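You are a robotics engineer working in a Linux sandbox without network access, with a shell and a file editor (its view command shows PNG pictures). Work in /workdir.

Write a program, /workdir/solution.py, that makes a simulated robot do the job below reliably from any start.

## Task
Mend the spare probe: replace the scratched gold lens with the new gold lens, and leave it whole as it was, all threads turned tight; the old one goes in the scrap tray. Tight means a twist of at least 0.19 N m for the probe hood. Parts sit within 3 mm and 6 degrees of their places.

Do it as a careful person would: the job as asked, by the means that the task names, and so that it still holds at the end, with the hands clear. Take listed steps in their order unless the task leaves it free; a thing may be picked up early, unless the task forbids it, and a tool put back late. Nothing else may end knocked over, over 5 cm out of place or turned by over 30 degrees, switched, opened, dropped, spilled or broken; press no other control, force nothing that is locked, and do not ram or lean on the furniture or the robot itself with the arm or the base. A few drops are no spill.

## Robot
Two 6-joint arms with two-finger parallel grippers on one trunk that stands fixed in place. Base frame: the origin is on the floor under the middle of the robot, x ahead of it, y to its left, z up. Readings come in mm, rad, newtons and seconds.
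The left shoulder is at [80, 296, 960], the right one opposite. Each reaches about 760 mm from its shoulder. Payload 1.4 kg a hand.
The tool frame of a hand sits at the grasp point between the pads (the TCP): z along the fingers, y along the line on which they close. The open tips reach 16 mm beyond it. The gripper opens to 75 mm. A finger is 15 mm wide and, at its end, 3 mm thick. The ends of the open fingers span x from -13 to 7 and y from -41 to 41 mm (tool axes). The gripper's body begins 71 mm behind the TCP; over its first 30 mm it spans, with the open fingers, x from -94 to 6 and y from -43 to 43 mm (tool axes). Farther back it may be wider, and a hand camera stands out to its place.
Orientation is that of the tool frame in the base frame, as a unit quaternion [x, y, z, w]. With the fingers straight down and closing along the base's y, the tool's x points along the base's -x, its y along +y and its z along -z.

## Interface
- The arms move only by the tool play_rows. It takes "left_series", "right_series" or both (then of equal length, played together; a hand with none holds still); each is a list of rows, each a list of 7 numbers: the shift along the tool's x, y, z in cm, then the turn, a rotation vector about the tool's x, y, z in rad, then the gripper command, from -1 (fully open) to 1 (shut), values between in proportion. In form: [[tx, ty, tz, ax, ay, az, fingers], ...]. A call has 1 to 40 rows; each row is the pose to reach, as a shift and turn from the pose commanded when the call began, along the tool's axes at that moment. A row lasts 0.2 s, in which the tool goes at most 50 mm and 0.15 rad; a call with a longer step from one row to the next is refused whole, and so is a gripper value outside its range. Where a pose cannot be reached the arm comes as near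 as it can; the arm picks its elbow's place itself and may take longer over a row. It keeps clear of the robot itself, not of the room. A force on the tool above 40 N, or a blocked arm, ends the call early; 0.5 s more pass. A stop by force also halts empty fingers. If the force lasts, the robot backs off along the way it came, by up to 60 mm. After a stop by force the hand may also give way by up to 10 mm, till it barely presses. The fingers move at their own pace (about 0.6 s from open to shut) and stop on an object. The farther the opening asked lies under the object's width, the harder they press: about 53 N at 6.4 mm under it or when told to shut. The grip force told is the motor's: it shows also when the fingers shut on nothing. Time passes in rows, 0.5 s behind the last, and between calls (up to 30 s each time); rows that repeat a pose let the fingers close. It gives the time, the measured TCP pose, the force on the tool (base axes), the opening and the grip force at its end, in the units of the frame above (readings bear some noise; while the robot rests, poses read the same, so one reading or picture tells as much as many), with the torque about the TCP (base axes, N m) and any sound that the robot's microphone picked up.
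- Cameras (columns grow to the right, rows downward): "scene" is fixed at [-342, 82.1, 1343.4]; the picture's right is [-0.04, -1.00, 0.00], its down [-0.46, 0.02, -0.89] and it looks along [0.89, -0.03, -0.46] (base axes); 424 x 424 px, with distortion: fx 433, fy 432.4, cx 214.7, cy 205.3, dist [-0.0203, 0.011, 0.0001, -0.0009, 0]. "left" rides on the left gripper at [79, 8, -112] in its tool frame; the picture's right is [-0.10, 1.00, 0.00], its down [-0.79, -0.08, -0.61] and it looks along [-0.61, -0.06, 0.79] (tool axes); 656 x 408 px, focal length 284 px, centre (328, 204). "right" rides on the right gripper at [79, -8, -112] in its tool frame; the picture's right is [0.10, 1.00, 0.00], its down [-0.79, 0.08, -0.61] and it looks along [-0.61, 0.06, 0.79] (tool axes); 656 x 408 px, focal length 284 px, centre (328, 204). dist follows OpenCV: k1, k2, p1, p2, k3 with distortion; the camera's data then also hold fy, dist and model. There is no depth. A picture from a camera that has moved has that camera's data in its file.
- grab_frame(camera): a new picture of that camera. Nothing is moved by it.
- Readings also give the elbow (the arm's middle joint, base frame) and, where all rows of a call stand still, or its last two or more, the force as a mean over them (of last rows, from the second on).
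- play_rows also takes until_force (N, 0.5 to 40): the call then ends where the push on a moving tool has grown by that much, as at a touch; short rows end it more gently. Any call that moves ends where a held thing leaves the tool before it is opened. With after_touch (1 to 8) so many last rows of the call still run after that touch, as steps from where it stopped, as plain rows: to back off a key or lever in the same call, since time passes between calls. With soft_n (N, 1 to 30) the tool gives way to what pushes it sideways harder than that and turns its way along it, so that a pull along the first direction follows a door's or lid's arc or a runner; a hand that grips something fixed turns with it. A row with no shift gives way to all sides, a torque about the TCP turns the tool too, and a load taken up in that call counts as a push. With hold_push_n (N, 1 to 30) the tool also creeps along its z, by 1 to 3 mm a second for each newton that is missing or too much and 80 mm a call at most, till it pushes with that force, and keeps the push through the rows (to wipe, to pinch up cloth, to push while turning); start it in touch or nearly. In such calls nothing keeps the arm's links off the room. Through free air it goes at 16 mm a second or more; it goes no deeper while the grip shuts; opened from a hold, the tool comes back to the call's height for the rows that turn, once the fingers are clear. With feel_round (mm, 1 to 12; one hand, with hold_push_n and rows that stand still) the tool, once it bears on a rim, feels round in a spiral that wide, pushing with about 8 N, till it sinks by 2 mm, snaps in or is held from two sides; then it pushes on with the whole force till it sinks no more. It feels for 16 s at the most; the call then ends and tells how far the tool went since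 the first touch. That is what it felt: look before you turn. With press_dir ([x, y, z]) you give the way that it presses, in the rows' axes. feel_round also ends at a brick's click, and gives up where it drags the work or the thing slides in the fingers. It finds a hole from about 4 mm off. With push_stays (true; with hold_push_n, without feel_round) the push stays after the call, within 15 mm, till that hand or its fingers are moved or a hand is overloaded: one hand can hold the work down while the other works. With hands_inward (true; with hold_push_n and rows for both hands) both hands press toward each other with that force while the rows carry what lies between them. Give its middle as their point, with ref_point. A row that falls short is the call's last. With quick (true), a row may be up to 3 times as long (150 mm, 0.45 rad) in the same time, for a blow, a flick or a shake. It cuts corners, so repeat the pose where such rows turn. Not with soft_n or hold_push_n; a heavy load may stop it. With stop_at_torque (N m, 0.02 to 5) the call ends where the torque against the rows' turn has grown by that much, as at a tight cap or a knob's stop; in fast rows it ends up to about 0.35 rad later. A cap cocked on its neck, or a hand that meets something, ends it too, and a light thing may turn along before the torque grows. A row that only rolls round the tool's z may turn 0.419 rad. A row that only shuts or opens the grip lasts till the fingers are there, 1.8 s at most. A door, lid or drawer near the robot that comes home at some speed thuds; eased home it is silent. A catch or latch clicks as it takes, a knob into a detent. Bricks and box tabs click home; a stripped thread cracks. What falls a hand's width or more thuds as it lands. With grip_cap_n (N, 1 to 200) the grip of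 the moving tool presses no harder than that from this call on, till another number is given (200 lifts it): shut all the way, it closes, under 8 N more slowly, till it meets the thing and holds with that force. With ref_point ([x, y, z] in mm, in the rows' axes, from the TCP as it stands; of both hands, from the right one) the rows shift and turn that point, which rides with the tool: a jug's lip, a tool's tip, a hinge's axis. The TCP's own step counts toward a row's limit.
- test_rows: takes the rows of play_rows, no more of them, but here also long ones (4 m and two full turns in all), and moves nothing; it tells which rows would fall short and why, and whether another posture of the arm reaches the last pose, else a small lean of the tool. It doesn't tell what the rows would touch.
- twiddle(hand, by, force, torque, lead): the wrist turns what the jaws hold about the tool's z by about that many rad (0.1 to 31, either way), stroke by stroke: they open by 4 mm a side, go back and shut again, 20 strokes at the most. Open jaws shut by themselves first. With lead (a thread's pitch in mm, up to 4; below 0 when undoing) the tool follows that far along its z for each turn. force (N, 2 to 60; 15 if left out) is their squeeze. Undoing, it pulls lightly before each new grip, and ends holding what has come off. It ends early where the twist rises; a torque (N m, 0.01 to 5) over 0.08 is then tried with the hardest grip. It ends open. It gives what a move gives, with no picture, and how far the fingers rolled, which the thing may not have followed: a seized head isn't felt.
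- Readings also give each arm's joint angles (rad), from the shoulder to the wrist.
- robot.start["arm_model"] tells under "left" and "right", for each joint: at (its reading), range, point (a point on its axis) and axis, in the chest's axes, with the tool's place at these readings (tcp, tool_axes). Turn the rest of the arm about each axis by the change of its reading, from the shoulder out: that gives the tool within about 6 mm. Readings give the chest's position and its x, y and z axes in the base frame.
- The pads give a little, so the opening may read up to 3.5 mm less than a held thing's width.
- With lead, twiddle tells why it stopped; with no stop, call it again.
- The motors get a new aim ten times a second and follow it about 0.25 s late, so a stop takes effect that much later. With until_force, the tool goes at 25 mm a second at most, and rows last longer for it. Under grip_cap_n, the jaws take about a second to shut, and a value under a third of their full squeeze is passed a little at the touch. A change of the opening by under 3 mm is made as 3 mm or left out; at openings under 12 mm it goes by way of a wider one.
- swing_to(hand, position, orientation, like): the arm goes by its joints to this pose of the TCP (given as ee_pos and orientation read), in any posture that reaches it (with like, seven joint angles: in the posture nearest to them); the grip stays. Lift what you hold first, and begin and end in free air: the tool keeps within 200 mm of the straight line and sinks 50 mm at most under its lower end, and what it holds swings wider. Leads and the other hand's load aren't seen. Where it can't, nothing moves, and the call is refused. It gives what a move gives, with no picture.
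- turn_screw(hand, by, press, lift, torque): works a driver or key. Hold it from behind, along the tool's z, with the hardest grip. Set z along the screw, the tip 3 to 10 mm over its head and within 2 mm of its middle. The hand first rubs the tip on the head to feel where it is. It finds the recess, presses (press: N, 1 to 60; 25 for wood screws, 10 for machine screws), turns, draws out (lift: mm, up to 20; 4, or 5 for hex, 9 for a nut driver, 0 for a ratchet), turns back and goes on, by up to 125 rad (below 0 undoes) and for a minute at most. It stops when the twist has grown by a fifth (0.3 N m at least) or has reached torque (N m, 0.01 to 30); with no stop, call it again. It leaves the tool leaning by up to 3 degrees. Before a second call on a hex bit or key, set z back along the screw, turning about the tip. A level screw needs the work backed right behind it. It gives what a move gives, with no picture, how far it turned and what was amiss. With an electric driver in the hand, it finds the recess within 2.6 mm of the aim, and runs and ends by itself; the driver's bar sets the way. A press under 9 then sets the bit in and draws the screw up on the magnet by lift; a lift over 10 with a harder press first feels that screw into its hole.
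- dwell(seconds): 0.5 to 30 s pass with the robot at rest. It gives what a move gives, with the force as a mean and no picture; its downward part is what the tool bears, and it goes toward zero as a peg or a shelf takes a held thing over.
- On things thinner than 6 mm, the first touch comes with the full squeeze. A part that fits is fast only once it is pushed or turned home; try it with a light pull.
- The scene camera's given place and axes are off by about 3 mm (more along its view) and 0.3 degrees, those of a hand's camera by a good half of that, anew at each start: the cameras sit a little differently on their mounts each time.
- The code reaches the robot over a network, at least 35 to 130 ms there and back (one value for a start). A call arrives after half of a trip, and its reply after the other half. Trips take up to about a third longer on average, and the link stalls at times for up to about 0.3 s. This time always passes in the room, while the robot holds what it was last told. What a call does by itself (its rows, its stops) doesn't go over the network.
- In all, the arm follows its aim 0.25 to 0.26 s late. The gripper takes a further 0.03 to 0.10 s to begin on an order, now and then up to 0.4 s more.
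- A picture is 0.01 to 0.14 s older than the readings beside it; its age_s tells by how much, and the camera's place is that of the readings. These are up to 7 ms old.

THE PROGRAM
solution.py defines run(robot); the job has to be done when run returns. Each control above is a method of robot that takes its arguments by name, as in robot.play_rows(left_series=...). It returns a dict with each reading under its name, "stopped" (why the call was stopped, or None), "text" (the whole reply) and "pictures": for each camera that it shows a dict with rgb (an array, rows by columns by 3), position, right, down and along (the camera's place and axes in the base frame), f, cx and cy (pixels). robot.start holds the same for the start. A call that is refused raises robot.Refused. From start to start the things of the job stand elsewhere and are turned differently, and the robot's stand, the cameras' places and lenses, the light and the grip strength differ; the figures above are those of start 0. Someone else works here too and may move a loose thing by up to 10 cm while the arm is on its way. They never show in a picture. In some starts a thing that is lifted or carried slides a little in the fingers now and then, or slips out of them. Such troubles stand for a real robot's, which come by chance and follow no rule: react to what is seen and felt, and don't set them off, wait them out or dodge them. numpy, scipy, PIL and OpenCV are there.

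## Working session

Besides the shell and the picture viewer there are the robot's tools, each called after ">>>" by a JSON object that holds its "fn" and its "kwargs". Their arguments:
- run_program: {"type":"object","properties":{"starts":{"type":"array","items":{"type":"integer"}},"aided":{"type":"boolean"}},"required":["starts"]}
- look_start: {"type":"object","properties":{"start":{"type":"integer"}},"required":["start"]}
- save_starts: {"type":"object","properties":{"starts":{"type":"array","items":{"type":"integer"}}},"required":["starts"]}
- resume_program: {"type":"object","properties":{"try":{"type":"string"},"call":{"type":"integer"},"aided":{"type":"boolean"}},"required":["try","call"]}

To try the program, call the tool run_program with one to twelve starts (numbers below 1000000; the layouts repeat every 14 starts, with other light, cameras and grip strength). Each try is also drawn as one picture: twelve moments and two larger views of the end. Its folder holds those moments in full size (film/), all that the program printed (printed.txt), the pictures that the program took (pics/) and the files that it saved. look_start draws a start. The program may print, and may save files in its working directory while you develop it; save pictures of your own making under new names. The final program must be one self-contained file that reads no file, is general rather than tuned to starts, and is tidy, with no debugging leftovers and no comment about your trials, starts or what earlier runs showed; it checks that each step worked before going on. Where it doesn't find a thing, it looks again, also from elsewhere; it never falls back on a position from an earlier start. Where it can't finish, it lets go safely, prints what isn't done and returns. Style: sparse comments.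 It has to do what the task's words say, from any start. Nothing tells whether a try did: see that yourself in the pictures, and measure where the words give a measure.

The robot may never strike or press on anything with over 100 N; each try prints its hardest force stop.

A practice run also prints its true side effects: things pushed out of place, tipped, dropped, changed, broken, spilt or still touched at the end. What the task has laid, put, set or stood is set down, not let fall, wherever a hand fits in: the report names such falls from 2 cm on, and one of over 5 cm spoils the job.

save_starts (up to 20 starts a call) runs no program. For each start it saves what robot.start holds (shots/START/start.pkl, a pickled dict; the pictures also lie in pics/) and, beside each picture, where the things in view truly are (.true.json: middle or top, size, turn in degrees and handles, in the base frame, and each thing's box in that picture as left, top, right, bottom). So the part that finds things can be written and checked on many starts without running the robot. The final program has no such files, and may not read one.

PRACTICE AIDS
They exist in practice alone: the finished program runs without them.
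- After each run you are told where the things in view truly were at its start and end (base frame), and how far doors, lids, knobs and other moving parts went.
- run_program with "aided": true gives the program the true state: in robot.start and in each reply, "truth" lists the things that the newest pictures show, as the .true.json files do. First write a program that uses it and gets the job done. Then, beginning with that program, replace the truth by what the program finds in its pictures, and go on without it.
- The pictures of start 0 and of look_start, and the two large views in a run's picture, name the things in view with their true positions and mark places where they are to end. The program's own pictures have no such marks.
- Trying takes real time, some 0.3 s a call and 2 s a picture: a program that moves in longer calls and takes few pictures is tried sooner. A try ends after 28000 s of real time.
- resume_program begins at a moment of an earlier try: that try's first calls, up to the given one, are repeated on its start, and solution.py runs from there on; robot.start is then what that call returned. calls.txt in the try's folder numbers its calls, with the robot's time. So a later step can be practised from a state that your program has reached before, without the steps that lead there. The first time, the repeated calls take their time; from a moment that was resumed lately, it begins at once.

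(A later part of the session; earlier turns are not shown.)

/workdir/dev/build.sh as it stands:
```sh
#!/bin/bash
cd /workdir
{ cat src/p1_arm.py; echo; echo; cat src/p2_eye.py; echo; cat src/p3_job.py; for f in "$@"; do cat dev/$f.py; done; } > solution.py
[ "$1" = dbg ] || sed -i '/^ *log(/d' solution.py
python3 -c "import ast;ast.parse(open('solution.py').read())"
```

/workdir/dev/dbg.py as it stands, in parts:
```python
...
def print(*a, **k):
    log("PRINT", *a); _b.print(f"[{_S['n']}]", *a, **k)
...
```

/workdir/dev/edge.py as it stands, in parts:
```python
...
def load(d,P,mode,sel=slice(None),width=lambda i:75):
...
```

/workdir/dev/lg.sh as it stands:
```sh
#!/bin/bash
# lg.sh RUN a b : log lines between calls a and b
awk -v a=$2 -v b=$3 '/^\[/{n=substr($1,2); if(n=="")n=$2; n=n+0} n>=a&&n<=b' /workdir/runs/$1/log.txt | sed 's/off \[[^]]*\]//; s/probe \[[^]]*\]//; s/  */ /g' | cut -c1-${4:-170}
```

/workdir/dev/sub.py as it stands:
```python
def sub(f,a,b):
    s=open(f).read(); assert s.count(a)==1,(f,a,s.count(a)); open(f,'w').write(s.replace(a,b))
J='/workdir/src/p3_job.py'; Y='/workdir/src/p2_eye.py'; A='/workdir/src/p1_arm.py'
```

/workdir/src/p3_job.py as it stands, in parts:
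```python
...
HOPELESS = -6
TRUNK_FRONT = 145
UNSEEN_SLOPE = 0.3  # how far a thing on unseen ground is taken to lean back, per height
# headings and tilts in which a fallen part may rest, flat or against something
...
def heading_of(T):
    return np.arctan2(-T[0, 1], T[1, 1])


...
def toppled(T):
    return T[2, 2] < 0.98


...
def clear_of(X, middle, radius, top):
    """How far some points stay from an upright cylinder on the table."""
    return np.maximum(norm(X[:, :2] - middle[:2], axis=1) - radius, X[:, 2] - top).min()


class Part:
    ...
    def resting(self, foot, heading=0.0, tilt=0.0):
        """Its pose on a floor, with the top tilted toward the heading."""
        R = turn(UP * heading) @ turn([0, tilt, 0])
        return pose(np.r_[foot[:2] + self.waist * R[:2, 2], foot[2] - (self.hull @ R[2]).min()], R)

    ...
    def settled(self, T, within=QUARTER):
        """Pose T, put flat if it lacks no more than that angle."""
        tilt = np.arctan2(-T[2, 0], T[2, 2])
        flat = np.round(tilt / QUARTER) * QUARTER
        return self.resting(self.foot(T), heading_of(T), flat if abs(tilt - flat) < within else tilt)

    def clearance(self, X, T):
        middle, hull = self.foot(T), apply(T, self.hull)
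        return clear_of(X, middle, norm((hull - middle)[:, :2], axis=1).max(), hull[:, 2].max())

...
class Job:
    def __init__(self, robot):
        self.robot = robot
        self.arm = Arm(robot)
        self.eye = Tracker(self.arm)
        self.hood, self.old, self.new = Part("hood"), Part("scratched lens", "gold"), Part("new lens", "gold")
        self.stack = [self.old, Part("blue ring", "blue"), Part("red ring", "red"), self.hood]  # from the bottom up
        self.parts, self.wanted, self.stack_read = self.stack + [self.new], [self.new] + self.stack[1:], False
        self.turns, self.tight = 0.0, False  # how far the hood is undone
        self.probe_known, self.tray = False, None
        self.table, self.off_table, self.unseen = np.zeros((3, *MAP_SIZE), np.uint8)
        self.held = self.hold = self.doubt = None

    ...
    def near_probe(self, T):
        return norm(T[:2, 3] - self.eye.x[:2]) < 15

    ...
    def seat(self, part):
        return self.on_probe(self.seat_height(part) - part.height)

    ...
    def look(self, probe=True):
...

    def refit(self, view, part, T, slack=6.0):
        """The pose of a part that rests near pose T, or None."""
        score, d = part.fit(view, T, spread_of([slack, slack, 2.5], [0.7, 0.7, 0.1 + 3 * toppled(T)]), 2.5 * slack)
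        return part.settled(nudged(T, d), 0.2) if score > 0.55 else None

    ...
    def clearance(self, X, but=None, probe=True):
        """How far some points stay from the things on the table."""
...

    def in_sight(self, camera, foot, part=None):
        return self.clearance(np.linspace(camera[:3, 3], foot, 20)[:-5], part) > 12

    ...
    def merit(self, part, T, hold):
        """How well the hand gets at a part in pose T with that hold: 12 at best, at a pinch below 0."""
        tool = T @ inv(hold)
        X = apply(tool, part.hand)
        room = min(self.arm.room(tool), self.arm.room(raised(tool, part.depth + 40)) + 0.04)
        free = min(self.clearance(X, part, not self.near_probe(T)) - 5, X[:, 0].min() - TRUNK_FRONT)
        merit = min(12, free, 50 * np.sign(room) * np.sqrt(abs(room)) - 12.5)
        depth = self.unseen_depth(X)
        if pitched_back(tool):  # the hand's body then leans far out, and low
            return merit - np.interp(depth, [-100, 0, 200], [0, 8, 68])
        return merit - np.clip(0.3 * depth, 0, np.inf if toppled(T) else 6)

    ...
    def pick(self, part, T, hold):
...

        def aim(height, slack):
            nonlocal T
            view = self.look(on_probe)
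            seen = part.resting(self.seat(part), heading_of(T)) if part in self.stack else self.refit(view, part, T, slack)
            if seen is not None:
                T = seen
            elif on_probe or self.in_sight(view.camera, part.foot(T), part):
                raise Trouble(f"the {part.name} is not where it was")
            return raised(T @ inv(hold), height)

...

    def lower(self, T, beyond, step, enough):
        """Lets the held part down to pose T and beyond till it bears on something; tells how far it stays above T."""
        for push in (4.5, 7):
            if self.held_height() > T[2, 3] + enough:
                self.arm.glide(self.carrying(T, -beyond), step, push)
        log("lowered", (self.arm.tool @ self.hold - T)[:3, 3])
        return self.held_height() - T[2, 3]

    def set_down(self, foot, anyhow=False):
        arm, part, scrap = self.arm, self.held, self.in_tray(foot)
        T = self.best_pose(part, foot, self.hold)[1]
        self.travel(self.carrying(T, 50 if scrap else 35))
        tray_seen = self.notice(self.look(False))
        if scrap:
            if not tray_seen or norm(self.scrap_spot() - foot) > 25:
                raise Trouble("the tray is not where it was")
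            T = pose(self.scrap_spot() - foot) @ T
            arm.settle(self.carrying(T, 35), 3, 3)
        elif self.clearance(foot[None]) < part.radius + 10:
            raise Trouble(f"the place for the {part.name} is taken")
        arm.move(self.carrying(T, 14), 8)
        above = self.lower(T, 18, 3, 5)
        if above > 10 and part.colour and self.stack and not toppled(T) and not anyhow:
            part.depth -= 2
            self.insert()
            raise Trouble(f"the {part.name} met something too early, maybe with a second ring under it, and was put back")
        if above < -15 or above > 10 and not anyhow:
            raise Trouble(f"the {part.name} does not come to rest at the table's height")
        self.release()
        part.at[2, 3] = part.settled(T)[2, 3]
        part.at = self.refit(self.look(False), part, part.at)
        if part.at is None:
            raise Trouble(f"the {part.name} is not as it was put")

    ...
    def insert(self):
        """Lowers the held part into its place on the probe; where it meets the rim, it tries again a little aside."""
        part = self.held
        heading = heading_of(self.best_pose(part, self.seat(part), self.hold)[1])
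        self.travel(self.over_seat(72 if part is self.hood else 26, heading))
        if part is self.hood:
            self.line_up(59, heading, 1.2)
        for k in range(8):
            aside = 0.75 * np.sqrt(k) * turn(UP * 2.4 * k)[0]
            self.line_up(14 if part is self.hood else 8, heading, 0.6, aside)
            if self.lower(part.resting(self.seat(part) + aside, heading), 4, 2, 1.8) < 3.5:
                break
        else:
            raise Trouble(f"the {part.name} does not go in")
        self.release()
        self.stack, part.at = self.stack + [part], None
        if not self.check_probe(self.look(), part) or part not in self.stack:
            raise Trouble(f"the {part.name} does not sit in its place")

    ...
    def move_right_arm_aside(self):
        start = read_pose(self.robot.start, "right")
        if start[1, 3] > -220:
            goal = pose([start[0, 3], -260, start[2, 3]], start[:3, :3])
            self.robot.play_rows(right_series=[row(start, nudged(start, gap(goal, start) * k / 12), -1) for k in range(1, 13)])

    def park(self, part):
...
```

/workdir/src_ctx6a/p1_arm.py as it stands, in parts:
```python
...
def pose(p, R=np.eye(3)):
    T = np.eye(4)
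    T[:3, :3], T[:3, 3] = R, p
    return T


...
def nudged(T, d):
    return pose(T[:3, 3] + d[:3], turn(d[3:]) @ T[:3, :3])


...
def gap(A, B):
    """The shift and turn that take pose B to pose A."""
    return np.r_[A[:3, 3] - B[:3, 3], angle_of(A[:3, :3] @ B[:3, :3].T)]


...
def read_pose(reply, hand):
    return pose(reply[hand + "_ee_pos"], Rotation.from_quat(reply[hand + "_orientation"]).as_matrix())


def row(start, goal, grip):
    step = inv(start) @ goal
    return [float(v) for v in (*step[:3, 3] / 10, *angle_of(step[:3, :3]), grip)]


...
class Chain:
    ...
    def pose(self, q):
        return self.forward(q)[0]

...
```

```bash
cd /workdir; cp -r src src_ctx6b; python3 - <<'E'
exec(open('dev/sub.py').read())
sub(J,'''        self.probe_known, self.tray = False, None
''','''        self.probe_known, self.tray, self.right = False, None, read_pose(robot.start, "right")
''')
sub(J,'''    def refit(self, view, part, T, slack=6.0):''','''    def refit(self, view, part, T, slack=6.0, least=0.55):''')
sub(J,'''        return part.settled(nudged(T, d), 0.2) if score > 0.55 else None''','''        return part.settled(nudged(T, d), 0.2) if score > least else None''')
sub(J,'''        free = min(self.clearance(X, part, not self.near_probe(T)) - 5, X[:, 0].min() - TRUNK_FRONT)
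''','''        free = min(self.clearance(X, part, not self.near_probe(T)) - 5, self.clear_of_robot(X))
''')
sub(J,'''    def in_sight(self, camera, foot, part=None):''','''    def clear_of_robot(self, X):
        return min(X[:, 0].min() - TRUNK_FRONT, clear_of(X, self.right[:3, 3], RIGHT_ARM, np.inf))

    def in_sight(self, camera, foot, part=None):''')
sub(J,'''TRUNK_FRONT = 145
''','''TRUNK_FRONT, RIGHT_ARM = 145, 105
''')
sub(J,'''        start = read_pose(self.robot.start, "right")
        if start[1, 3] > -220:
            goal = pose([start[0, 3], -260, start[2, 3]], start[:3, :3])
            self.robot.play_rows(right_series=[row(start, nudged(start, gap(goal, start) * k / 12), -1) for k in range(1, 13)])
''','''        start = self.right
        if start[1, 3] > -220:
            d = gap(pose([start[0, 3], -260, start[2, 3]], start[:3, :3]), start)
            reply = self.robot.play_rows(right_series=[row(start, nudged(start, d * k / 12), -1) for k in range(1, 13)])
            self.right = read_pose(reply, "right")
''')
sub(J,'''        def aim(height, slack):
            nonlocal T
            view = self.look(on_probe)
            seen = part.resting(self.seat(part), heading_of(T)) if part in self.stack else self.refit(view, part, T, slack)
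''','''        def aim(height, slack):
            nonlocal T
            view, least = self.look(on_probe), 0.43 if toppled(T) else 0.55  # the hand's shadow dims a toppled part's edges
            seen = part.resting(self.seat(part), heading_of(T)) if part in self.stack else self.refit(view, part, T, slack, least)
''')
sub(J,'''    def lower(self, T, beyond, step, enough):
        """Lets the held part down to pose T and beyond till it bears on something; tells how far it stays above T."""
        for push in (4.5, 7):''','''    def lower(self, T, beyond, step, enough, pushes):
        """Lets the held part down to pose T and beyond till it bears on something; tells how far it stays above T."""
        for push in pushes:''')
sub(J,'''self.lower(T, 18, 3, 5)''','''self.lower(T, 18, 3, 5, (4.5, 7, 9))''')
sub(J,'''aside, heading), 4, 2, 1.8) < 3.5''','''aside, heading), 4, 2, 1.8, (4.5, 7)) < 3.5''')
E
dev/build.sh dbg drop; grep -n "Job.refit\|\"refit\"" dev/dbg.py | cut -c1-100
```

```text
68:_wrap(Job, "refit", lambda j, r, v, p, near, *a, **k: log("refit", p.name, round(v.fits[-1][2], 2
```

>>> {"fn": "run_program", "kwargs": {"starts": [239,241,244,240,242,243,245,247], "aided": true}}

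```text
start 239: the program ran to its end; ended at 633 s after 313 calls; force stops 0; side effects: none; picture: runs/039_start239/film.png
truly, at the start (base frame, mm): gold lens middle [518.0, -39.0, 750.0], turned 105.0 degrees; red stop ring middle [513.0, 159.0, 849.0], turned -45.0 degrees; probe hood middle [513.0, 159.0, 837.0], turned -45.0 degrees; scrap tray top [654.0, 88.0, 743.0], turned -45.0 degrees; sphere case middle [202.0, 315.0, 752.0], turned -47.0 degrees; optical flat case middle [272.0, 385.0, 749.0], turned -47.0 degrees; brown mailer right inner wall middle [164.0, 416.0, 741.0], turned to 0.0 degrees (shut 90.0, open 0.0); scrap tray middle [654.0, 88.0, 752.0], turned -45.0 degrees
truly, at the end (base frame, mm): gold lens middle [518.0, -39.0, 750.0], turned 105.0 degrees; blue lens middle [381.0, 241.0, 750.0], turned -134.0 degrees; red stop ring middle [467.0, 245.0, 750.0], turned 62.0 degrees; probe hood middle [403.0, 108.0, 772.0], turned -141.0 degrees; scratched gold lens middle [647.0, 90.0, 754.0], turned -77.0 degrees; scrap tray top [654.0, 88.0, 743.0], turned -45.0 degrees; optical flat case middle [272.0, 385.0, 749.0], turned -47.0 degrees; sphere case middle [202.0, 315.0, 752.0], turned -47.0 degrees; brown mailer right inner wall middle [164.0, 416.0, 741.0], turned to 0.0 degrees (shut 90.0, open 0.0); leaflet middle [713.0, 320.0, 873.0], turned -36.0 degrees; scrap tray middle [654.0, 88.0, 752.0], turned -45.0 degrees
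truly, parts that move: brown mailer right inner wall turns from 90 (shut) to 0 (open) degrees: 0 at the start, 0 to 0 on the way, 0 at the end; brown mailer right lid wing turns from 90 (shut) to 0 (open) degrees: 0 at the start, 0 to 0 on the way, 0 at the end; brown mailer right wall top turns from 90 (shut) to 0 (open) degrees: 0 at the start, 0 to 0 on the way, 0 at the end; brown mailer right outer wall turns from 90 (shut) to 0 (open) degrees: -0 at the start, -0 to -0 on the way, -0 at the end; brown mailer right back ear turns from 90 (shut) to 0 (open) degrees: 0 at the start, 0 to 0 on the way, 0 at the end
[139] Mishap: DEV drop.
[208] Mishap: DEV drop.
[256] Mishap: DEV drop.

start 241: the program ran to its end; ended at 538 s after 278 calls; force stops 0; side effects: none; picture: runs/039_start241/film.png
truly, at the start (base frame, mm): gold lens middle [543.0, -96.0, 750.0], turned 157.0 degrees; red stop ring middle [442.0, 159.0, 849.0], turned -45.0 degrees; probe hood middle [442.0, 159.0, 837.0], turned -45.0 degrees; scrap tray top [482.0, 16.0, 743.0], turned 92.0 degrees; optical flat case middle [202.0, 385.0, 749.0], turned -47.0 degrees; brown mailer right lid wing middle [151.0, 592.0, 741.0], turned to 0.0 degrees (shut 90.0, open 0.0); scrap tray middle [482.0, 16.0, 752.0], turned 92.0 degrees; brown mailer back wall middle [23.0, 603.0, 741.0], turned to -0.0 degrees (shut 90.0, open 0.0); brown mailer tuck flap middle [136.0, 716.0, 741.0], turned to -0.0 degrees (shut 90.0, open 0.0); leaflet middle [237.0, 817.0, 873.0], turned -45.0 degrees; brown mailer middle [-35.0, 544.0, 741.0], turned -45.0 degrees; leaflet middle [528.0, 306.0, 873.0], turned -47.0 degrees; brown mailer front wall middle [-94.0, 486.0, 741.0], turned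 to 0.0 degrees (shut 90.0, open 0.0)
truly, at the end (base frame, mm): gold lens middle [543.0, -96.0, 750.0], turned 157.0 degrees; blue lens middle [374.0, 1.0, 750.0], turned -68.0 degrees; red stop ring middle [364.0, 251.0, 750.0], turned -48.0 degrees; probe hood middle [364.0, 85.0, 772.0], turned 120.0 degrees; scratched gold lens middle [486.0, 15.0, 754.0], turned -28.0 degrees; scrap tray top [482.0, 16.0, 743.0], turned 92.0 degrees; leaflet middle [528.0, 306.0, 873.0], turned -47.0 degrees; optical flat case middle [202.0, 385.0, 749.0], turned -47.0 degrees; scrap tray middle [482.0, 16.0, 752.0], turned 92.0 degrees
truly, parts that move: brown mailer right lid wing turns from 90 (shut) to 0 (open) degrees: 0 at the start, 0 to 0 on the way, 0 at the end; brown mailer back wall turns from 90 (shut) to 0 (open) degrees: -0 at the start, -0 to -0 on the way, -0 at the end; brown mailer tuck flap turns from 90 (shut) to 0 (open) degrees: -0 at the start, -0 to -0 on the way, -0 at the end; brown mailer front wall turns from 90 (shut) to 0 (open) degrees: 0 at the start, 0 to 0 on the way, 0 at the end

start 244: the program ran to its end; ended at 580 s after 292 calls; force stops 0; side effects: none; picture: runs/039_start244/film.png
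truly, at the start (base frame, mm): gold lens middle [563.0, 77.0, 750.0], turned -58.0 degrees; probe hood middle [513.0, 159.0, 837.0], turned -45.0 degrees; scrap tray top [514.0, -56.0, 743.0], turned -112.0 degrees; scrap tray middle [514.0, -56.0, 752.0], turned -112.0 degrees; optical flat case middle [272.0, 385.0, 749.0], turned -47.0 degrees; leaflet middle [620.0, 306.0, 873.0], turned -47.0 degrees
truly, at the end (base frame, mm): gold lens middle [563.0, 77.0, 750.0], turned -58.0 degrees; blue lens middle [363.0, 285.0, 750.0], turned 87.0 degrees; red stop ring middle [370.0, 190.0, 750.0], turned 38.0 degrees; probe hood middle [400.0, 126.0, 772.0], turned -136.0 degrees; scratched gold lens middle [516.0, -59.0, 754.0], turned -51.0 degrees; scrap tray top [514.0, -56.0, 743.0], turned -112.0 degrees; scrap tray middle [514.0, -56.0, 752.0], turned -112.0 degrees; leaflet middle [620.0, 306.0, 873.0], turned -47.0 degrees
truly, parts that move: brown mailer right inner wall turns from 90 (shut) to 0 (open) degrees: 0 at the start, 0 to 0 on the way, 0 at the end; brown mailer right wall top turns from 90 (shut) to 0 (open) degrees: 0 at the start, 0 to 0 on the way, 0 at the end; brown mailer right outer wall turns from 90 (shut) to 0 (open) degrees: -0 at the start, -0 to -0 on the way, -0 at the end; brown mailer right back ear turns from 90 (shut) to 0 (open) degrees: 0 at the start, 0 to 0 on the way, 0 at the end; brown mailer right lid wing turns from 90 (shut) to 0 (open) degrees: 0 at the start, 0 to 0 on the way, 0 at the end; brown mailer back wall turns from 90 (shut) to 0 (open) degrees: -0 at the start, -0 to -0 on the way, -0 at the end
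[141] Mishap: DEV drop.
[189] Mishap: DEV drop.
[230] Mishap: DEV drop.

start 240: the program ran to its end; ended at 731 s after 385 calls; force stops 0; side effects: none; picture: runs/039_start240/film.png
truly, at the start (base frame, mm): gold lens middle [598.0, 104.0, 750.0], turned -25.0 degrees; probe hood middle [513.0, 230.0, 837.0], turned -45.0 degrees; scrap tray top [458.0, 127.0, 743.0], turned 12.0 degrees; sphere case middle [202.0, 385.0, 752.0], turned -47.0 degrees; optical flat case middle [272.0, 456.0, 749.0], turned -47.0 degrees; brown mailer right inner wall middle [164.0, 487.0, 741.0], turned to 0.0 degrees (shut 90.0, open 0.0); scrap tray middle [458.0, 127.0, 752.0], turned 12.0 degrees; brown mailer right wall top middle [141.0, 509.0, 741.0], turned to 0.0 degrees (shut 90.0, open 0.0); brown mailer right outer wall middle [118.0, 532.0, 741.0], turned to -0.0 degrees (shut 90.0, open 0.0); brown mailer right front ear middle [54.0, 481.0, 741.0], turned to -0.0 degrees (shut 90.0, open 0.0); leaflet middle [629.0, 441.0, 873.0], turned -45.0 degrees
truly, at the end (base frame, mm): gold lens middle [598.0, 104.0, 750.0], turned -25.0 degrees; blue lens middle [392.0, 394.0, 750.0], turned 46.0 degrees; red stop ring middle [350.0, 263.0, 750.0], turned -84.0 degrees; scratched gold lens middle [459.0, 121.0, 754.0], turned -122.0 degrees; scrap tray top [458.0, 127.0, 743.0], turned 12.0 degrees; scrap tray middle [458.0, 127.0, 752.0], turned 12.0 degrees; optical flat case middle [272.0, 456.0, 749.0], turned -47.0 degrees; leaflet middle [629.0, 441.0, 873.0], turned -45.0 degrees; brown mailer right inner wall middle [164.0, 487.0, 741.0], turned to 0.0 degrees (shut 90.0, open 0.0); brown mailer right wall top middle [141.0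, 509.0, 741.0], turned to 0.0 degrees (shut 90.0, open 0.0); brown mailer right outer wall middle [118.0, 532.0, 741.0], turned to -0.0 degrees (shut 90.0, open 0.0)
truly, parts that move: brown mailer right inner wall turns from 90 (shut) to 0 (open) degrees: 0 at the start, 0 to 0 on the way, 0 at the end; brown mailer right wall top turns from 90 (shut) to 0 (open) degrees: 0 at the start, 0 to 0 on the way, 0 at the end; brown mailer right outer wall turns from 90 (shut) to 0 (open) degrees: -0 at the start, -0 to -0 on the way, -0 at the end; brown mailer right front ear turns from 90 (shut) to 0 (open) degrees: -0 at the start, -0 to -0 on the way, -0 at the end; brown mailer right back ear turns from 90 (shut) to 0 (open) degrees: 0 at the start, 0 to 0 on the way, 0 at the end; brown mailer right lid wing turns from 90 (shut) to 0 (open) degrees: 0 at the start, 0 to 0 on the way, 0 at the end; brown mailer back wall turns from 90 (shut) to 0 (open) degrees: -0 at the start, -0 to -0 on the way, -0 at the end; brown mailer lid turns from 90 (shut) to 0 (open) degrees: -0 at the start, -0 to -0 on the way, -0 at the end
[141] Mishap: DEV drop.
[249] Mishap: DEV drop.
[329] Mishap: DEV drop.

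start 242: the program ran to its end; ended at 872 s after 464 calls; force stops 0; side effects: none; picture: runs/039_start242/film.png
truly, at the start (base frame, mm): gold lens middle [531.0, 37.0, 750.0], turned 145.0 degrees; red stop ring middle [477.0, 194.0, 849.0], turned -45.0 degrees; probe hood middle [477.0, 194.0, 837.0], turned -45.0 degrees; scrap tray top [619.0, 124.0, 743.0], turned -45.0 degrees; optical flat case middle [237.0, 421.0, 749.0], turned -47.0 degrees; leaflet middle [631.0, 454.0, 873.0], turned -45.0 degrees; scrap tray middle [619.0, 124.0, 752.0], turned -45.0 degrees
truly, at the end (base frame, mm): gold lens middle [531.0, 37.0, 750.0], turned 145.0 degrees; blue lens middle [477.0, 194.0, 834.0], turned -42.0 degrees; red stop ring middle [519.0, 224.0, 750.0], turned -43.0 degrees; probe hood middle [384.0, 122.0, 772.0], turned -134.0 degrees; scratched gold lens middle [477.0, 194.0, 819.0], turned -45.0 degrees; scrap tray top [619.0, 124.0, 743.0], turned -45.0 degrees; leaflet middle [631.0, 454.0, 873.0], turned -45.0 degrees; scrap tray middle [619.0, 124.0, 752.0], turned -45.0 degrees
truly, parts that move: brown mailer right inner wall turns from 90 (shut) to 0 (open) degrees: 0 at the start, 0 to 0 on the way, 0 at the end
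[144] Mishap: DEV drop.
[233] Mishap: DEV drop.
[259] Mishap: the hand does not get down to the red ring.
[288] Mishap: the hand does not get down to the red ring.
[315] Mishap: the hand does not get down to the red ring.
[343] Mishap: the hand does not get down to the red ring.
[371] Mishap: the hand does not get down to the red ring.
[399] Mishap: the hand does not get down to the red ring.
[426] Mishap: the hand does not get down to the red ring.
[456] Mishap: the hand does not get down to the red ring.
[456] Stopped: the same step keeps failing. Not done: the scratched lens is not in the tray; the red ring is not on the probe; the hood is not on the probe; the new lens is not on the probe; the hood is not checked as tight.

start 243: the program ran to its end; ended at 782 s after 414 calls; force stops 0; side effects: none; picture: runs/039_start243/film.png
truly, at the start (base frame, mm): gold lens middle [413.0, -30.0, 750.0], turned 18.0 degrees; red stop ring middle [477.0, 124.0, 849.0], turned -45.0 degrees; probe hood middle [477.0, 124.0, 837.0], turned -45.0 degrees; scrap tray top [571.0, 61.0, 743.0], turned -84.0 degrees; sphere case middle [166.0, 279.0, 752.0], turned -47.0 degrees; optical flat case middle [237.0, 350.0, 749.0], turned -47.0 degrees; scrap tray middle [571.0, 61.0, 752.0], turned -84.0 degrees; leaflet middle [670.0, 282.0, 873.0], turned -58.0 degrees
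truly, at the end (base frame, mm): gold lens middle [413.0, -30.0, 750.0], turned 18.0 degrees; blue lens middle [412.0, 314.0, 750.0], turned -104.0 degrees; red stop ring middle [358.0, 77.0, 750.0], turned 56.0 degrees; probe hood middle [396.0, 220.0, 772.0], turned 52.0 degrees; scratched gold lens middle [577.0, 60.0, 754.0], turned -17.0 degrees; scrap tray top [571.0, 61.0, 743.0], turned -84.0 degrees; optical flat case middle [237.0, 350.0, 749.0], turned -47.0 degrees; sphere case middle [166.0, 279.0, 752.0], turned -47.0 degrees; brown mailer right inner wall middle [128.0, 381.0, 741.0], turned to 0.0 degrees (shut 90.0, open 0.0); leaflet middle [670.0, 282.0, 873.0], turned -58.0 degrees; brown mailer right back ear middle [134.0, 490.0, 741.0], turned to 0.0 degrees (shut 90.0, open 0.0); scrap tray middle [571.0, 61.0, 752.0], turned -84.0 degrees
truly, parts that move: brown mailer right lid wing turns from 90 (shut) to 0 (open) degrees: 0 at the start, 0 to 0 on the way, 0 at the end; brown mailer right inner wall turns from 90 (shut) to 0 (open) degrees: 0 at the start, 0 to 0 on the way, 0 at the end; brown mailer right wall top turns from 90 (shut) to 0 (open) degrees: 0 at the start, 0 to 0 on the way, 0 at the end; brown mailer right outer wall turns from 90 (shut) to 0 (open) degrees: -0 at the start, -0 to -0 on the way, -0 at the end; brown mailer right back ear turns from 90 (shut) to 0 (open) degrees: 0 at the start, 0 to 0 on the way, 0 at the end; brown mailer lid turns from 90 (shut) to 0 (open) degrees: -0 at the start, -0 to -0 on the way, -0 at the end; brown mailer tuck flap turns from 90 (shut) to 0 (open) degrees: -0 at the start, -0 to -0 on the way, -0 at the end
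[156] Mishap: DEV drop.
[231] Mishap: DEV drop.
[353] Mishap: DEV drop.

start 245: the program ran to its end; ended at 636 s after 338 calls; force stops 0; side effects: none; picture: runs/039_start245/film.png
truly, at the start (base frame, mm): gold lens middle [576.0, 11.0, 750.0], turned -172.0 degrees; red stop ring middle [442.0, 159.0, 849.0], turned -45.0 degrees; probe hood middle [442.0, 159.0, 837.0], turned -45.0 degrees; scrap tray top [509.0, 81.0, 743.0], turned 147.0 degrees; scrap tray middle [509.0, 81.0, 752.0], turned 147.0 degrees; leaflet middle [601.0, 392.0, 873.0], turned -46.0 degrees
truly, at the end (base frame, mm): gold lens middle [576.0, 11.0, 750.0], turned -172.0 degrees; red stop ring middle [505.0, 258.0, 750.0], turned -30.0 degrees; probe hood middle [350.0, 84.0, 772.0], turned -131.0 degrees; scratched gold lens middle [511.0, 82.0, 754.0], turned 29.0 degrees; scrap tray top [509.0, 81.0, 743.0], turned 147.0 degrees; leaflet middle [601.0, 392.0, 873.0], turned -46.0 degrees; scrap tray middle [509.0, 81.0, 752.0], turned 147.0 degrees
truly, parts that move: brown mailer right inner wall turns from 90 (shut) to 0 (open) degrees: 0 at the start, 0 to 0 on the way, 0 at the end; brown mailer right back ear turns from 90 (shut) to 0 (open) degrees: 0 at the start, 0 to 0 on the way, 0 at the end; brown mailer right lid wing turns from 90 (shut) to 0 (open) degrees: 0 at the start, 0 to 0 on the way, 0 at the end; brown mailer back wall turns from 90 (shut) to 0 (open) degrees: -0 at the start, -0 to -0 on the way, -0 at the end; brown mailer lid turns from 90 (shut) to 0 (open) degrees: -0 at the start, -0 to -0 on the way, -0 at the end
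[130] Mishap: DEV drop.
[284] Mishap: DEV drop.

start 247: the program ran to its end; ended at 931 s after 416 calls; force stops 1, the hardest at 40 N; side effects: pr hood on the floor; picture: runs/039_start247/film.png
truly, at the start (base frame, mm): gold lens middle [434.0, 3.0, 750.0], turned -13.0 degrees; red stop ring middle [442.0, 159.0, 849.0], turned -45.0 degrees; probe hood middle [442.0, 159.0, 837.0], turned -45.0 degrees; scrap tray top [547.0, 127.0, 743.0], turned 57.0 degrees; leaflet middle [605.0, 387.0, 873.0], turned -50.0 degrees; scrap tray middle [547.0, 127.0, 752.0], turned 57.0 degrees; brown mailer right outer wall middle [48.0, 461.0, 741.0], turned to -0.0 degrees (shut 90.0, open 0.0); brown mailer right back ear middle [99.0, 525.0, 741.0], turned to 0.0 degrees (shut 90.0, open 0.0)
truly, at the end (base frame, mm): gold lens middle [434.0, 3.0, 750.0], turned -13.0 degrees; blue lens middle [441.0, 159.0, 834.0], turned -45.0 degrees; red stop ring middle [441.0, 159.0, 849.0], turned -45.0 degrees; probe hood middle [12.0, -518.0, 22.0], turned 19.0 degrees; scratched gold lens middle [442.0, 159.0, 819.0], turned -45.0 degrees; scrap tray top [547.0, 127.0, 743.0], turned 57.0 degrees; leaflet middle [605.0, 387.0, 873.0], turned -50.0 degrees; scrap tray middle [547.0, 127.0, 752.0], turned 57.0 degrees; brown mailer right back ear middle [99.0, 525.0, 741.0], turned to 0.0 degrees (shut 90.0, open 0.0); brown mailer right outer wall middle [48.0, 461.0, 741.0], turned to -0.0 degrees (shut 90.0, open 0.0)
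truly, parts that move: brown mailer right outer wall turns from 90 (shut) to 0 (open) degrees: -0 at the start, -0 to -0 on the way, -0 at the end; brown mailer right back ear turns from 90 (shut) to 0 (open) degrees: 0 at the start, 0 to 0 on the way, 0 at the end; brown mailer right lid wing turns from 90 (shut) to 0 (open) degrees: 0 at the start, 0 to 0 on the way, 0 at the end; brown mailer lid turns from 90 (shut) to 0 (open) degrees: -0 at the start, -0 to -0 on the way, -0 at the end; brown mailer tuck flap turns from 90 (shut) to 0 (open) degrees: -0 at the start, -0 to -0 on the way, -0 at the end; brown mailer back wall turns from 90 (shut) to 0 (open) degrees: -0 at the start, -0 to -0 on the way, -0 at the end; brown mailer front wall turns from 90 (shut) to 0 (open) degrees: 0 at the start, 0 to 0 on the way, 0 at the end; brown mailer left lid wing turns from 90 (shut) to 0 (open) degrees: 0 at the start, 0 to 0 on the way, 0 at the end
[126] Mishap: DEV drop.
[156] Mishap: the hood is not where it was.
[202] Mishap: the hood was not found.
[231] Mishap: the hood is not where it was.
[277] Mishap: the hood was not found.
[316] Mishap: the hood was not found.
[345] Mishap: the hood is not where it was.
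[366] Mishap: stopped in row 11 (left hand): the force on the tool passed its limit at 40 N (the readings are from after the stop); the commanded pose is now the measured one.
[412] Mishap: the hood was not found.
[412] Stopped: the same step keeps failing. Not done: the scratched lens is not in the tray; the hood is not on the probe; the new lens is not on the probe; the hood is not checked as tight.
```

```bash
cd /workdir; dev/lg.sh 039_start242 228 262 260; python3 - <<'E'
import pickle,numpy as np
np.set_printoptions(precision=1,suppress=True,linewidth=200)
P=pickle.load(open('runs/039_start242/plays.pkl','rb'))
for p in P:
    if 244<=p['n']<=262: print(p['n'],p['who'][:2],p['tool'],'F',np.array(p['F']),'aim-q',(p['aims'][-1]-p['q'])*1000)
E
```

```text
[ 228 459.1] look 28 ['0.91', '0.89', '0.85'] held [ -0.9 0.3 145.4] lean [-0.3 0.1] hold [-3.9 -0.1 6.2] 15.5 
 T red stop ring: [476.0, 194.0, 874.0] z[864.0, 885.0] tilt 0 yaw -45.0
[ 231 467.8] DROP red ring [505. 290. 740.]
[ 233 470.8] PRINT Mishap: DEV drop.
[ 233 470.8] >> let_go
[ 236 475.3] >> locate red ring [503. 293. 822.8]
[ 237 475.3] look 29 ['0.78'] 
 T red stop ring: [519.0, 224.0, 750.0] z[740.0, 761.0] tilt 180 yaw -43.0
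[ 237 475.3] check_probe red ring 0 0.59 [ 0.1 0. -0.9] [-5. 1.7] 0.0
[ 237 475.3] check_probe red ring 6.0 0.57 [ 0.6 1.8 -1.1] [-2.3 0.2] 0.0
[ 237 475.3] cands red ring [523.8 218.6 740. ]
[ 240 481.2] look 30 ['0.86'] 
[ 240 481.2] cands red ring [522.5 219.4 740. ]
[ 242 485.5] look 31 ['0.91'] 
[ 242 485.5] cands red ring [523.4 223.4 740. ]
[ 242 485.5] evidence 70.43 [523.8 219. 740.6] [ 0. -0. -1.]
[ 242 485.5] identified red ring [523.8 218.6 740. ] (array([523.8, 219. , 740.6]), array([ 0., -0., -1.]))
[ 242 485.5] >> stand_up red ring
[ 242 485.5] spot red ring (np.float64(12.0), array([540., 292., 740.]))
[ 242 485.5] way relay -2.22 12.0 [540. 292. 740.] -152.0
[ 246 497.2] look 32 [] 
[ 246 497.2] refit red ring 0.65 col 0.46 [523.8 219. 740.6] (array([522.7, 217.6, 737.2]), array([-0., -0., -1.]))
[ 253 506.9] look 33 [] 
[ 253 506.9] refit red ring 0.61 col 0.35 [522.7 217.6 737.2] (array([522.7, 214.8, 737.5]), array([-0., -0., -1.]))
[ 259 514.8] look 34 [] 
[ 259 514.8] refit red ring 0.62 col 0.28 [522.7 214.8 737.5] (array([522.9, 213.3, 737.4]), array([-0., -0., -1.]))
[ 259 514.8] PRINT Mishap: the hand does not get down to the red ring.
[ 259 514.8] >> let_go
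[ 262 519.4] >> locate red ring [523.8 219. 740.6]
244 ['follow', 'travel'] [546.  222.1 890. ] F [-6.3  0.7 -1.6] aim-q [  2.3  35.2 -21.8 102.8  13.4 -19.4]
245 ['follow', 'move'] [528.2 226.2 807.2] F [ 1.2 -1.1  0.7] aim-q [ -8.6  13.8  35.9 -27.2   2.  -10.2]
247 ['creep', 'settle'] [528.  224.  795.6] F [1.6 0.1 0.1] aim-q [  5.8  -2.1  20.1 -17.2   2.6 -13.2]
248 ['creep', 'settle'] [526.5 225.  794.6] F [-1.2 -0.7  0.7] aim-q [ -1.2  37.5   0.8  13.3  11.9 -14.8]
249 ['creep', 'settle'] [524.1 225.5 785.2] F [-2.3  0.5  1.5] aim-q [ -0.1  23.9   3.5 -16.9  -9.4 -14.4]
250 ['creep', 'settle'] [523.9 226.  786.7] F [ 3.2  0.6 -1.6] aim-q [ -0.5 -42.1  -1.   13.2 -12.5 -13.3]
251 ['creep', 'settle'] [526.1 225.1 789.9] F [ 4.   0.6 -1. ] aim-q [ -2.9 -40.2   1.7 -14.5 -18.2  -2.1]
252 ['follow', 'move'] [524.2 224.7 776.7] F [0.1 0.7 3.8] aim-q [ -2.6  38.6  18.4 -29.  -11.4   6.1]
254 ['creep', 'glide'] [524.2 224.  776.8] F [-2.7  2.3  2.7] aim-q [  8.4  29.7   3.4 -27.7 -20.7  17.9]
255 ['creep', 'glide'] [524.2 224.1 776.8] F [-2.3  1.7  4. ] aim-q [  2.1  37.5   1.3 -37.8 -24.   13.3]
256 ['creep', 'glide'] [524.1 224.4 776.3] F [-6.7  3.   6. ] aim-q [ 12.2  43.5   2.1 -48.4  11.1   1.8]
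257 ['creep', 'glide'] [524.2 223.9 776.1] F [-6.4  4.5  6. ] aim-q [ 16.9  48.7   3.1 -60.2  -4.3  12.5]
258 ['creep', 'glide'] [524.2 223.6 776.2] F [-1.9  4.5  6.9] aim-q [ 20.5  56.3  -0.5 -59.8  -6.3 -12.3]
260 ['relax', 'let_go'] [523.6 225.3 777.3] F [1.1 1.6 0.3] aim-q [ 2.  -6.   1.3 -6.1 -3.4 -2.3]
261 ['jaws', 'let_go'] [523.3 225.5 777.4] F [-0.5 -0.5 -0.2] aim-q [ 2.3 -6.   1.6 -7.7 -3.5 -2.2]
262 ['follow', 'move'] [523.6 226.6 831.6] F [-0.4  0.7 -1.4] aim-q [  0.8 -42.5 -16.5  13.   -4.2  -0.4]
```

```bash
cd /workdir; dev/lg.sh 039_start247 122 205 200; dev/lg.sh 039_start247 318 372 200 | grep -v "check_probe\|cands"
```

```text
[ 124 285.5] DROP hood [362. 61.3 740. ]
[ 126 288.6] PRINT Mishap: DEV drop.
[ 126 288.6] >> let_go
[ 129 293.1] >> locate hood [357.6 57.5 837.6]
[ 130 293.1] look 14 ['0.92'] 
 T probe hood: [12.0, -518.0, 22.0] z[-7.0, 51.0] tilt 90 yaw 19.0
[ 130 293.1] check_probe hood 0 0.48 [-0.1 -0. -0.7] [-0.2 -0.4] None
[ 130 293.1] check_probe hood 6.0 0.4 [-1.5 -1.7 -0.9] [-0.7 0.2] None
[ 130 293.1] cands hood
[ 133 299.4] look 15 ['0.88'] 
[ 133 299.4] check_probe hood 0 0.0 [-0.9 3.2 -9.5] [1.9 2.6] None
[ 133 299.4] check_probe hood 6.0 0.34 [6.8 0.1 3.1] [ 1.4 -0. ] None
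[ 133 299.4] cands hood
[ 135 302.5] look 16 ['0.85'] 
[ 135 302.5] check_probe hood 0 0.0 [-2.1 0.1 -9.5] [-0.3 3. ] None
[ 135 302.5] check_probe hood 6.0 0.33 [-2.1 -1.5 -1.3] [3.6 2.2] None
[ 135 302.5] cands hood
[ 137 305.5] look 17 ['0.89'] 
[ 137 305.5] check_probe hood 0 0.0 [-2.4 0.8 -9.5] [-2.7 3.4] None
[ 137 305.5] check_probe hood 6.0 0.29 [-0.6 -4.6 -1.8] [1.4 0.2] None
[ 137 305.5] cands hood
[ 139 309.2] look 18 ['0.85'] 
[ 139 309.2] check_probe hood 0 0.4 [-0.9 0.8 -2.5] [0.3 1.7] None
[ 139 309.2] check_probe hood 6.0 0.43 [-8.1 -2.4 -2.7] [0.4 1.1] None
[ 139 309.2] cands hood
[ 141 313.9] look 19 ['0.83'] 
[ 141 313.9] check_probe hood 0 0.0 [-0. -5.5 0. ] [-1.7 0. ] None
[ 141 313.9] check_probe hood 6.0 0.24 [-1.7 -1.8 -1.1] [-0.3 1.2] None
[ 141 313.9] cands hood
[ 143 316.9] look 20 ['0.80'] 
[ 143 316.9] check_probe hood 0 0.0 [ -2.8 -1.9 -11.8] [1. 1.3] None
[ 143 316.9] check_probe hood 6.0 0.31 [2.7 5. 0.1] [ 0.9 -1.5] None
[ 143 316.9] cands hood [ 613.4 -102. 740. ]
[ 144 317.9] identified hood [ 613.4 -102. 740. ] None
[ 146 321.6] look 21 ['0.84'] 
[ 146 321.6] check_probe hood 0 0.0 [-2.2 -0.1 -8.9] [0.5 4.4] None
[ 146 321.6] check_probe hood 6.0 0.2 [3.3 7.8 2.7] [-0.9 1. ] None
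[ 146 321.6] cands hood [213.5 368.5 740. ]
[ 148 327.0] STOP play_rows None | t: 327.0 left_ee_pos: [228.1, 347.0, 860.9] left_orientation: [-0.245, 0.969, 0.01, 0.028] left_ft_force: [2.7, -0.3, 0.6] left_ft_torque: [0.05, 0.06, 0.02] left_gr
[ 149 327.0] look 22 ['0.79'] 
[ 149 327.0] cands hood [207.2 377.6 740. ] [435.4 436.6 740. ]
[ 150 328.0] STOP play_rows None | t: 328.0 left_ee_pos: [228.4, 347.4, 860.8] left_orientation: [-0.243, 0.97, 0.01, 0.03] left_ft_force: [2.9, 0.8, 0.3] left_ft_torque: [0.04, 0.09, 0.04] left_gripp
[ 151 328.0] look 23 ['0.79'] 
[ 151 328.0] cands hood [207.1 377.4 740. ] [435.9 435.9 740. ]
[ 152 328.9] STOP play_rows None | t: 328.9 left_ee_pos: [228.3, 347.4, 860.8] left_orientation: [-0.243, 0.97, 0.01, 0.029] left_ft_force: [3.3, 0.2, 0.6] left_ft_torque: [0.03, 0.08, 0.02] left_grip
[ 153 328.9] look 24 ['0.80'] 
[ 153 328.9] cands hood [207.1 377.2 740. ] [435.7 435.9 740. ]
[ 153 328.9] evidence -20.45 [224.9 385.8 761.8] [0.9 0.3 0. ]
[ 153 328.9] evidence 25.75 [218.4 383.8 788.1] [0.7 0.6 0.5]
[ 153 328.9] identified hood [213.5 368.5 740. ] (array([218.4, 383.8, 788.1]), array([0.7, 0.6, 0.5]))
[ 153 328.9] >> stand_up hood
[ 153 328.9] spot hood (np.float64(12.0), array([372., 76., 740.]))
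[ 153 328.9] way True 12.0 12.0 [372. 76. 740.] 25.22
[ 155 349.7] STOP play_rows None | t: 349.7 left_ee_pos: [199.1, 361.1, 857.4] left_orientation: [-0.33, 0.905, -0.088, -0.256] left_ft_force: [-1.8, -1.9, -0.1] left_ft_torque: [0.08, 0.01, -0.02] le
[ 156 349.7] look 25 [] 
[ 156 349.7] refit hood 0.29 col [218.4 383.8 788.1] None
[ 156 349.7] PRINT Mishap: the hood is not where it was.
[ 156 349.7] >> let_go
[ 159 354.4] >> locate hood [218.4 383.8 788.1]
[ 160 354.4] look 26 ['0.78'] 
[ 160 354.4] check_probe hood 0 0.58 [-0.2 0.3 -2.2] [-0.3 1.1] None
[ 160 354.4] check_probe hood 6.0 0.19 [-3.2 1.7 -2.2] [0.3 1.4] None
[ 160 354.4] cands hood [212.1 384.6 740. ] [215.8 712.3 740. ]
[ 162 358.0] STOP play_rows None | t: 358.0 left_ee_pos: [200.8, 373.4, 856.6] left_orientation: [-0.285, 0.957, -0.031, -0.034] left_ft_force: [2.2, 1.3, -0.3] left_ft_torque: [-0.06, 0.02, 0.07] lef
[ 163 358.0] look 27 ['0.68'] 
[ 163 358.0] cands hood [207.3 382.7 740. ] [323.5 864.3 740. ]
[ 164 359.2] STOP play_rows None | t: 359.2 left_ee_pos: [201.9, 373.9, 856.0] left_orientation: [-0.285, 0.957, -0.03, -0.032] left_ft_force: [0.9, 1.5, 1.0] left_ft_torque: [-0.07, 0.05, 0.08] left_
[ 165 359.2] look 28 ['0.70'] 
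[ 165 359.2] cands hood [207.6 383.1 740. ] [497.7 317. 740. ] [334.5 879.7 740. ]
[ 166 360.5] STOP play_rows None | t: 360.5 left_ee_pos: [201.8, 374.1, 854.9] left_orientation: [-0.284, 0.958, -0.028, -0.03] left_ft_force: [1.6, 2.2, 0.7] left_ft_torque: [-0.08, 0.0, 0.02] left_g
[ 167 360.5] look 29 ['0.65'] 
[ 167 360.5] cands hood [206.7 382.9 740. ] [496.8 317. 740. ] [336.1 882. 740. ]
[ 167 360.5] evidence -33.95 [221.3 368.4 761.5] [ 0.7 -0.7 0. ]
[ 167 360.5] evidence -1.88 [212.6 394.3 792.6] [0.7 0.6 0.4]
[ 167 360.5] identified hood [212.1 384.6 740. ] None
[ 170 381.6] look 30 ['0.00'] 
[ 170 381.6] cands hood
[ 172 385.3] look 31 ['0.00'] 
[ 172 385.3] cands hood
[ 174 391.5] look 32 ['0.00'] 
[ 174 391.5] cands hood [377.1 705.8 740. ] [412.6 538.8 740. ] [407.7 484. 740. ]
[ 174 391.5] identified hood [215.8 712.3 740. ] None
[ 177 400.0] look 33 ['0.88'] 
[ 177 400.0] check_probe hood 0 0.0 [ -0.7 3.6 -10.9] [1.9 3.1] None
[ 177 400.0] check_probe hood 6.0 0.29 [ 2.7 3.1 -0.2] [-0.2 -4. ] None
[ 177 400.0] cands hood
[ 179 403.1] look 34 ['0.80'] 
[ 179 403.1] check_probe hood 0 0.0 [-1.8 1.6 -9.7] [-1.7 3.6] None
[ 179 403.1] check_probe hood 6.0 0.33 [-0.5 2.2 1.3] [0.4 2.7] None
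[ 179 403.1] cands hood
[ 181 406.1] look 35 ['0.88'] 
[ 181 406.1] check_probe hood 0 0.0 [-2.4 -0.3 -9.4] [-1.9 4. ] None
[ 181 406.1] check_probe hood 6.0 0.2 [-1.4 -1. -0.4] [0.3 0.7] None
[ 181 406.1] cands hood
[ 183 409.7] look 36 ['0.92'] 
[ 183 409.7] check_probe hood 0 0.0 [-2.2 -1.9 -6.8] [0.2 2.3] None
[ 183 409.7] check_probe hood 6.0 0.28 [-1.2 3.9 0.3] [ 0.3 -0.4] None
[ 183 409.7] cands hood
[ 185 414.1] look 37 ['0.88'] 
[ 185 414.1] check_probe hood 0 0.25 [ 0.1 -0.7 1.6] [1.7 3. ] None
[ 185 414.1] check_probe hood 6.0 0.3 [-4.8 -0.6 -2.7] [1.5 0.2] None
[ 185 414.1] cands hood
[ 187 417.2] look 38 ['0.86'] 
[ 187 417.2] check_probe hood 0 0.0 [-2.3 -0.7 -9.8] [-0.3 3.1] None
[ 187 417.2] check_probe hood 6.0 0.27 [ 2.3 2.7 -1. ] [ 2.5 -3.4] None
[ 187 417.2] cands hood
[ 189 420.9] look 39 ['0.85'] 
[ 189 420.9] check_probe hood 0 0.0 [-2. -1.1 -9.8] [-1.9 3.3] None
[ 189 420.9] check_probe hood 6.0 0.2 [1.7 6.9 3.4] [ 0.2 -1.4] None
[ 189 420.9] cands hood [214.1 368.7 740. ]
[ 191 426.1] STOP play_rows None | t: 426.1 left_ee_pos: [231.3, 345.1, 864.2] left_orientation: [-0.237, 0.97, 0.024, 0.044] left_ft_force: [2.5, -0.4, 0.3] left_ft_torque: [0.01, 0.02, 0.05] left_gr
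[ 192 426.1] look 40 ['0.73'] 
[ 192 426.1] cands hood [207.5 377.4 740. ] [451. 436.7 740. ]
[ 193 427.1] STOP play_rows None | t: 427.1 left_ee_pos: [231.5, 345.8, 863.9] left_orientation: [-0.235, 0.971, 0.024, 0.044] left_ft_force: [4.4, -0.8, 0.4] left_ft_torque: [-0.01, 0.23, 0.04] left_
[ 194 427.1] look 41 ['0.75'] 
[ 194 427.1] cands hood [207.6 378. 740. ] [450.5 437.1 740. ]
[ 195 428.1] STOP play_rows None | t: 428.1 left_ee_pos: [231.5, 345.9, 863.8] left_orientation: [-0.235, 0.971, 0.024, 0.044] left_ft_force: [3.1, 1.0, 0.3] left_ft_torque: [-0.02, 0.38, 0.04] left_g
[ 196 428.1] look 42 ['0.77'] 
[ 196 428.1] cands hood [207.5 378. 740. ] [450.5 437.2 740. ]
[ 196 428.1] evidence -12.87 [175.4 411.1 765.4] [-0.7 0.7 0. ]
[ 196 428.1] evidence 24.15 [218.2 383.5 788.7] [0.7 0.6 0.5]
[ 196 428.1] identified hood [214.1 368.7 740. ] None
[ 198 446.0] look 43 ['0.87'] 
[ 198 446.0] check_probe hood 0 0.0 [-2. -0.3 -7.8] [3.6 2.8] None
[ 198 446.0] check_probe hood 6.0 0.21 [4.1 4.6 0.6] [ 0.5 -1.4] None
[ 198 446.0] cands hood [209.9 370.2 740. ]
[ 200 450.2] look 44 ['0.85'] 
[ 200 450.2] check_probe hood 0 0.34 [-1.3 0.3 -8.1] [0.2 2. ] None
[ 200 450.2] check_probe hood 6.0 0.3 [5. 1.1 0.4] [-1.2 -2.7] None
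[ 200 450.2] cands hood
[ 202 455.7] look 45 ['0.00'] 
[ 202 455.7] check_probe hood 0 0.0 [0. 0. 0.] [0. 0.] None
[ 202 455.7] check_probe hood 6.0 0.0 [0. 0. 0.] [0. 0.] None
[ 202 455.7] cands hood
[ 202 455.7] PRINT Mishap: the hood was not found.
[ 202 455.7] >> let_go
[ 205 460.8] >> locate hood [293.5 -48.4 995.8]
[ 319 717.2] >> locate hood [272.2 -53.6 989.9]
[ 320 717.2] look 95 ['0.00'] 
[ 323 724.8] look 96 ['0.83'] 
[ 325 727.7] look 97 ['0.80'] 
[ 327 730.8] look 98 ['0.89'] 
[ 329 734.6] look 99 ['0.90'] 
[ 331 739.0] look 100 ['0.86'] 
[ 333 742.1] look 101 ['0.88'] 
[ 335 745.9] look 102 ['0.88'] 
[ 337 751.4] STOP play_rows None | t: 751.4 left_ee_pos: [228.9, 340.4, 863.6] left_orientation: [-0.207, 0.978, 0.009, 0.027] left_ft_force: [2.5, -0.1, 0.7] left_ft_torque: [0.01, 0.1, 0.04] left_gr
[ 338 751.4] look 103 ['0.78'] 
[ 339 752.3] STOP play_rows None | t: 752.3 left_ee_pos: [229.1, 340.5, 863.5] left_orientation: [-0.206, 0.978, 0.009, 0.027] left_ft_force: [3.1, -0.5, 1.2] left_ft_torque: [0.04, 0.06, 0.07] left_g
[ 340 752.3] look 104 ['0.78'] 
[ 341 753.2] STOP play_rows None | t: 753.2 left_ee_pos: [229.0, 340.5, 863.5] left_orientation: [-0.206, 0.978, 0.009, 0.027] left_ft_force: [2.8, 0.0, 0.8] left_ft_torque: [0.04, 0.07, 0.04] left_gr
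[ 342 753.2] look 105 ['0.79'] 
[ 342 753.2] evidence -23.8 [226.2 386.4 762.2] [0.9 0.3 0. ]
[ 342 753.2] evidence 26.75 [219.3 384.1 789. ] [0.7 0.6 0.5]
[ 342 753.2] identified hood [214.5 367.6 740. ] (array([219.3, 384.1, 789. ]), array([0.7, 0.6, 0.5]))
[ 342 753.2] >> stand_up hood
[ 342 753.2] spot hood (np.float64(12.0), array([372., 76., 740.]))
[ 342 753.2] way True 12.0 12.0 [372. 76. 740.] 24.99
[ 344 771.8] STOP play_rows None | t: 771.8 left_ee_pos: [198.9, 361.9, 859.5] left_orientation: [-0.333, 0.896, -0.097, -0.276] left_ft_force: [-1.7, -1.8, 0.3] left_ft_torque: [0.08, -0.04, 0.02] le
[ 345 771.8] look 106 [] 
[ 345 771.8] refit hood 0.26 col [219.3 384.1 789. ] None
[ 345 771.8] PRINT Mishap: the hood is not where it was.
[ 345 771.8] >> let_go
[ 348 776.5] >> locate hood [219.3 384.1 789. ]
[ 349 776.5] look 107 ['0.73'] 
[ 351 780.4] STOP play_rows None | t: 780.4 left_ee_pos: [204.2, 374.5, 852.5] left_orientation: [-0.28, 0.959, -0.026, -0.022] left_ft_force: [1.9, 2.0, 0.3] left_ft_torque: [-0.09, 0.02, 0.03] left_
[ 352 780.4] look 108 ['0.69'] 
[ 353 781.4] STOP play_rows None | t: 781.4 left_ee_pos: [204.4, 375.0, 852.5] left_orientation: [-0.28, 0.959, -0.024, -0.021] left_ft_force: [1.5, 0.5, 0.8] left_ft_torque: [-0.05, -0.02, 0.01] left
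[ 354 781.4] look 109 ['0.68'] 
[ 355 782.4] STOP play_rows None | t: 782.4 left_ee_pos: [204.4, 375.0, 852.4] left_orientation: [-0.28, 0.959, -0.024, -0.021] left_ft_force: [1.9, 1.3, -0.2] left_ft_torque: [-0.07, 0.01, 0.02] left
[ 356 782.4] look 110 ['0.67'] 
[ 356 782.4] evidence -36.32 [224.3 364.8 763.8] [ 0.7 -0.7 0. ]
[ 356 782.4] evidence 10.07 [212.7 393.7 793.2] [0.7 0.6 0.4]
[ 356 782.4] identified hood [213.5 384.8 740. ] None
[ 359 803.1] look 111 ['0.00'] 
[ 361 806.9] look 112 ['0.00'] 
[ 363 813.1] look 113 ['0.00'] 
[ 363 813.1] identified hood [213.4 705.5 740. ] None
[ 365 816.7] STOP play_rows stopped in row 11 (left hand): the force on the tool passed its limit at 40 N (the readings are from after the stop); the commanded pose is now the measured one | t: 816.7 
[ 366 818.8] PRINT Mishap: stopped in row 11 (left hand): the force on the tool passed its limit at 40 N (the readings are from after the stop); the commanded pose is now the measured one.
[ 366 818.8] >> let_go
[ 369 823.3] >> locate hood [312.1 678.9 859.6]
[ 370 823.3] look 114 ['0.00'] 
```

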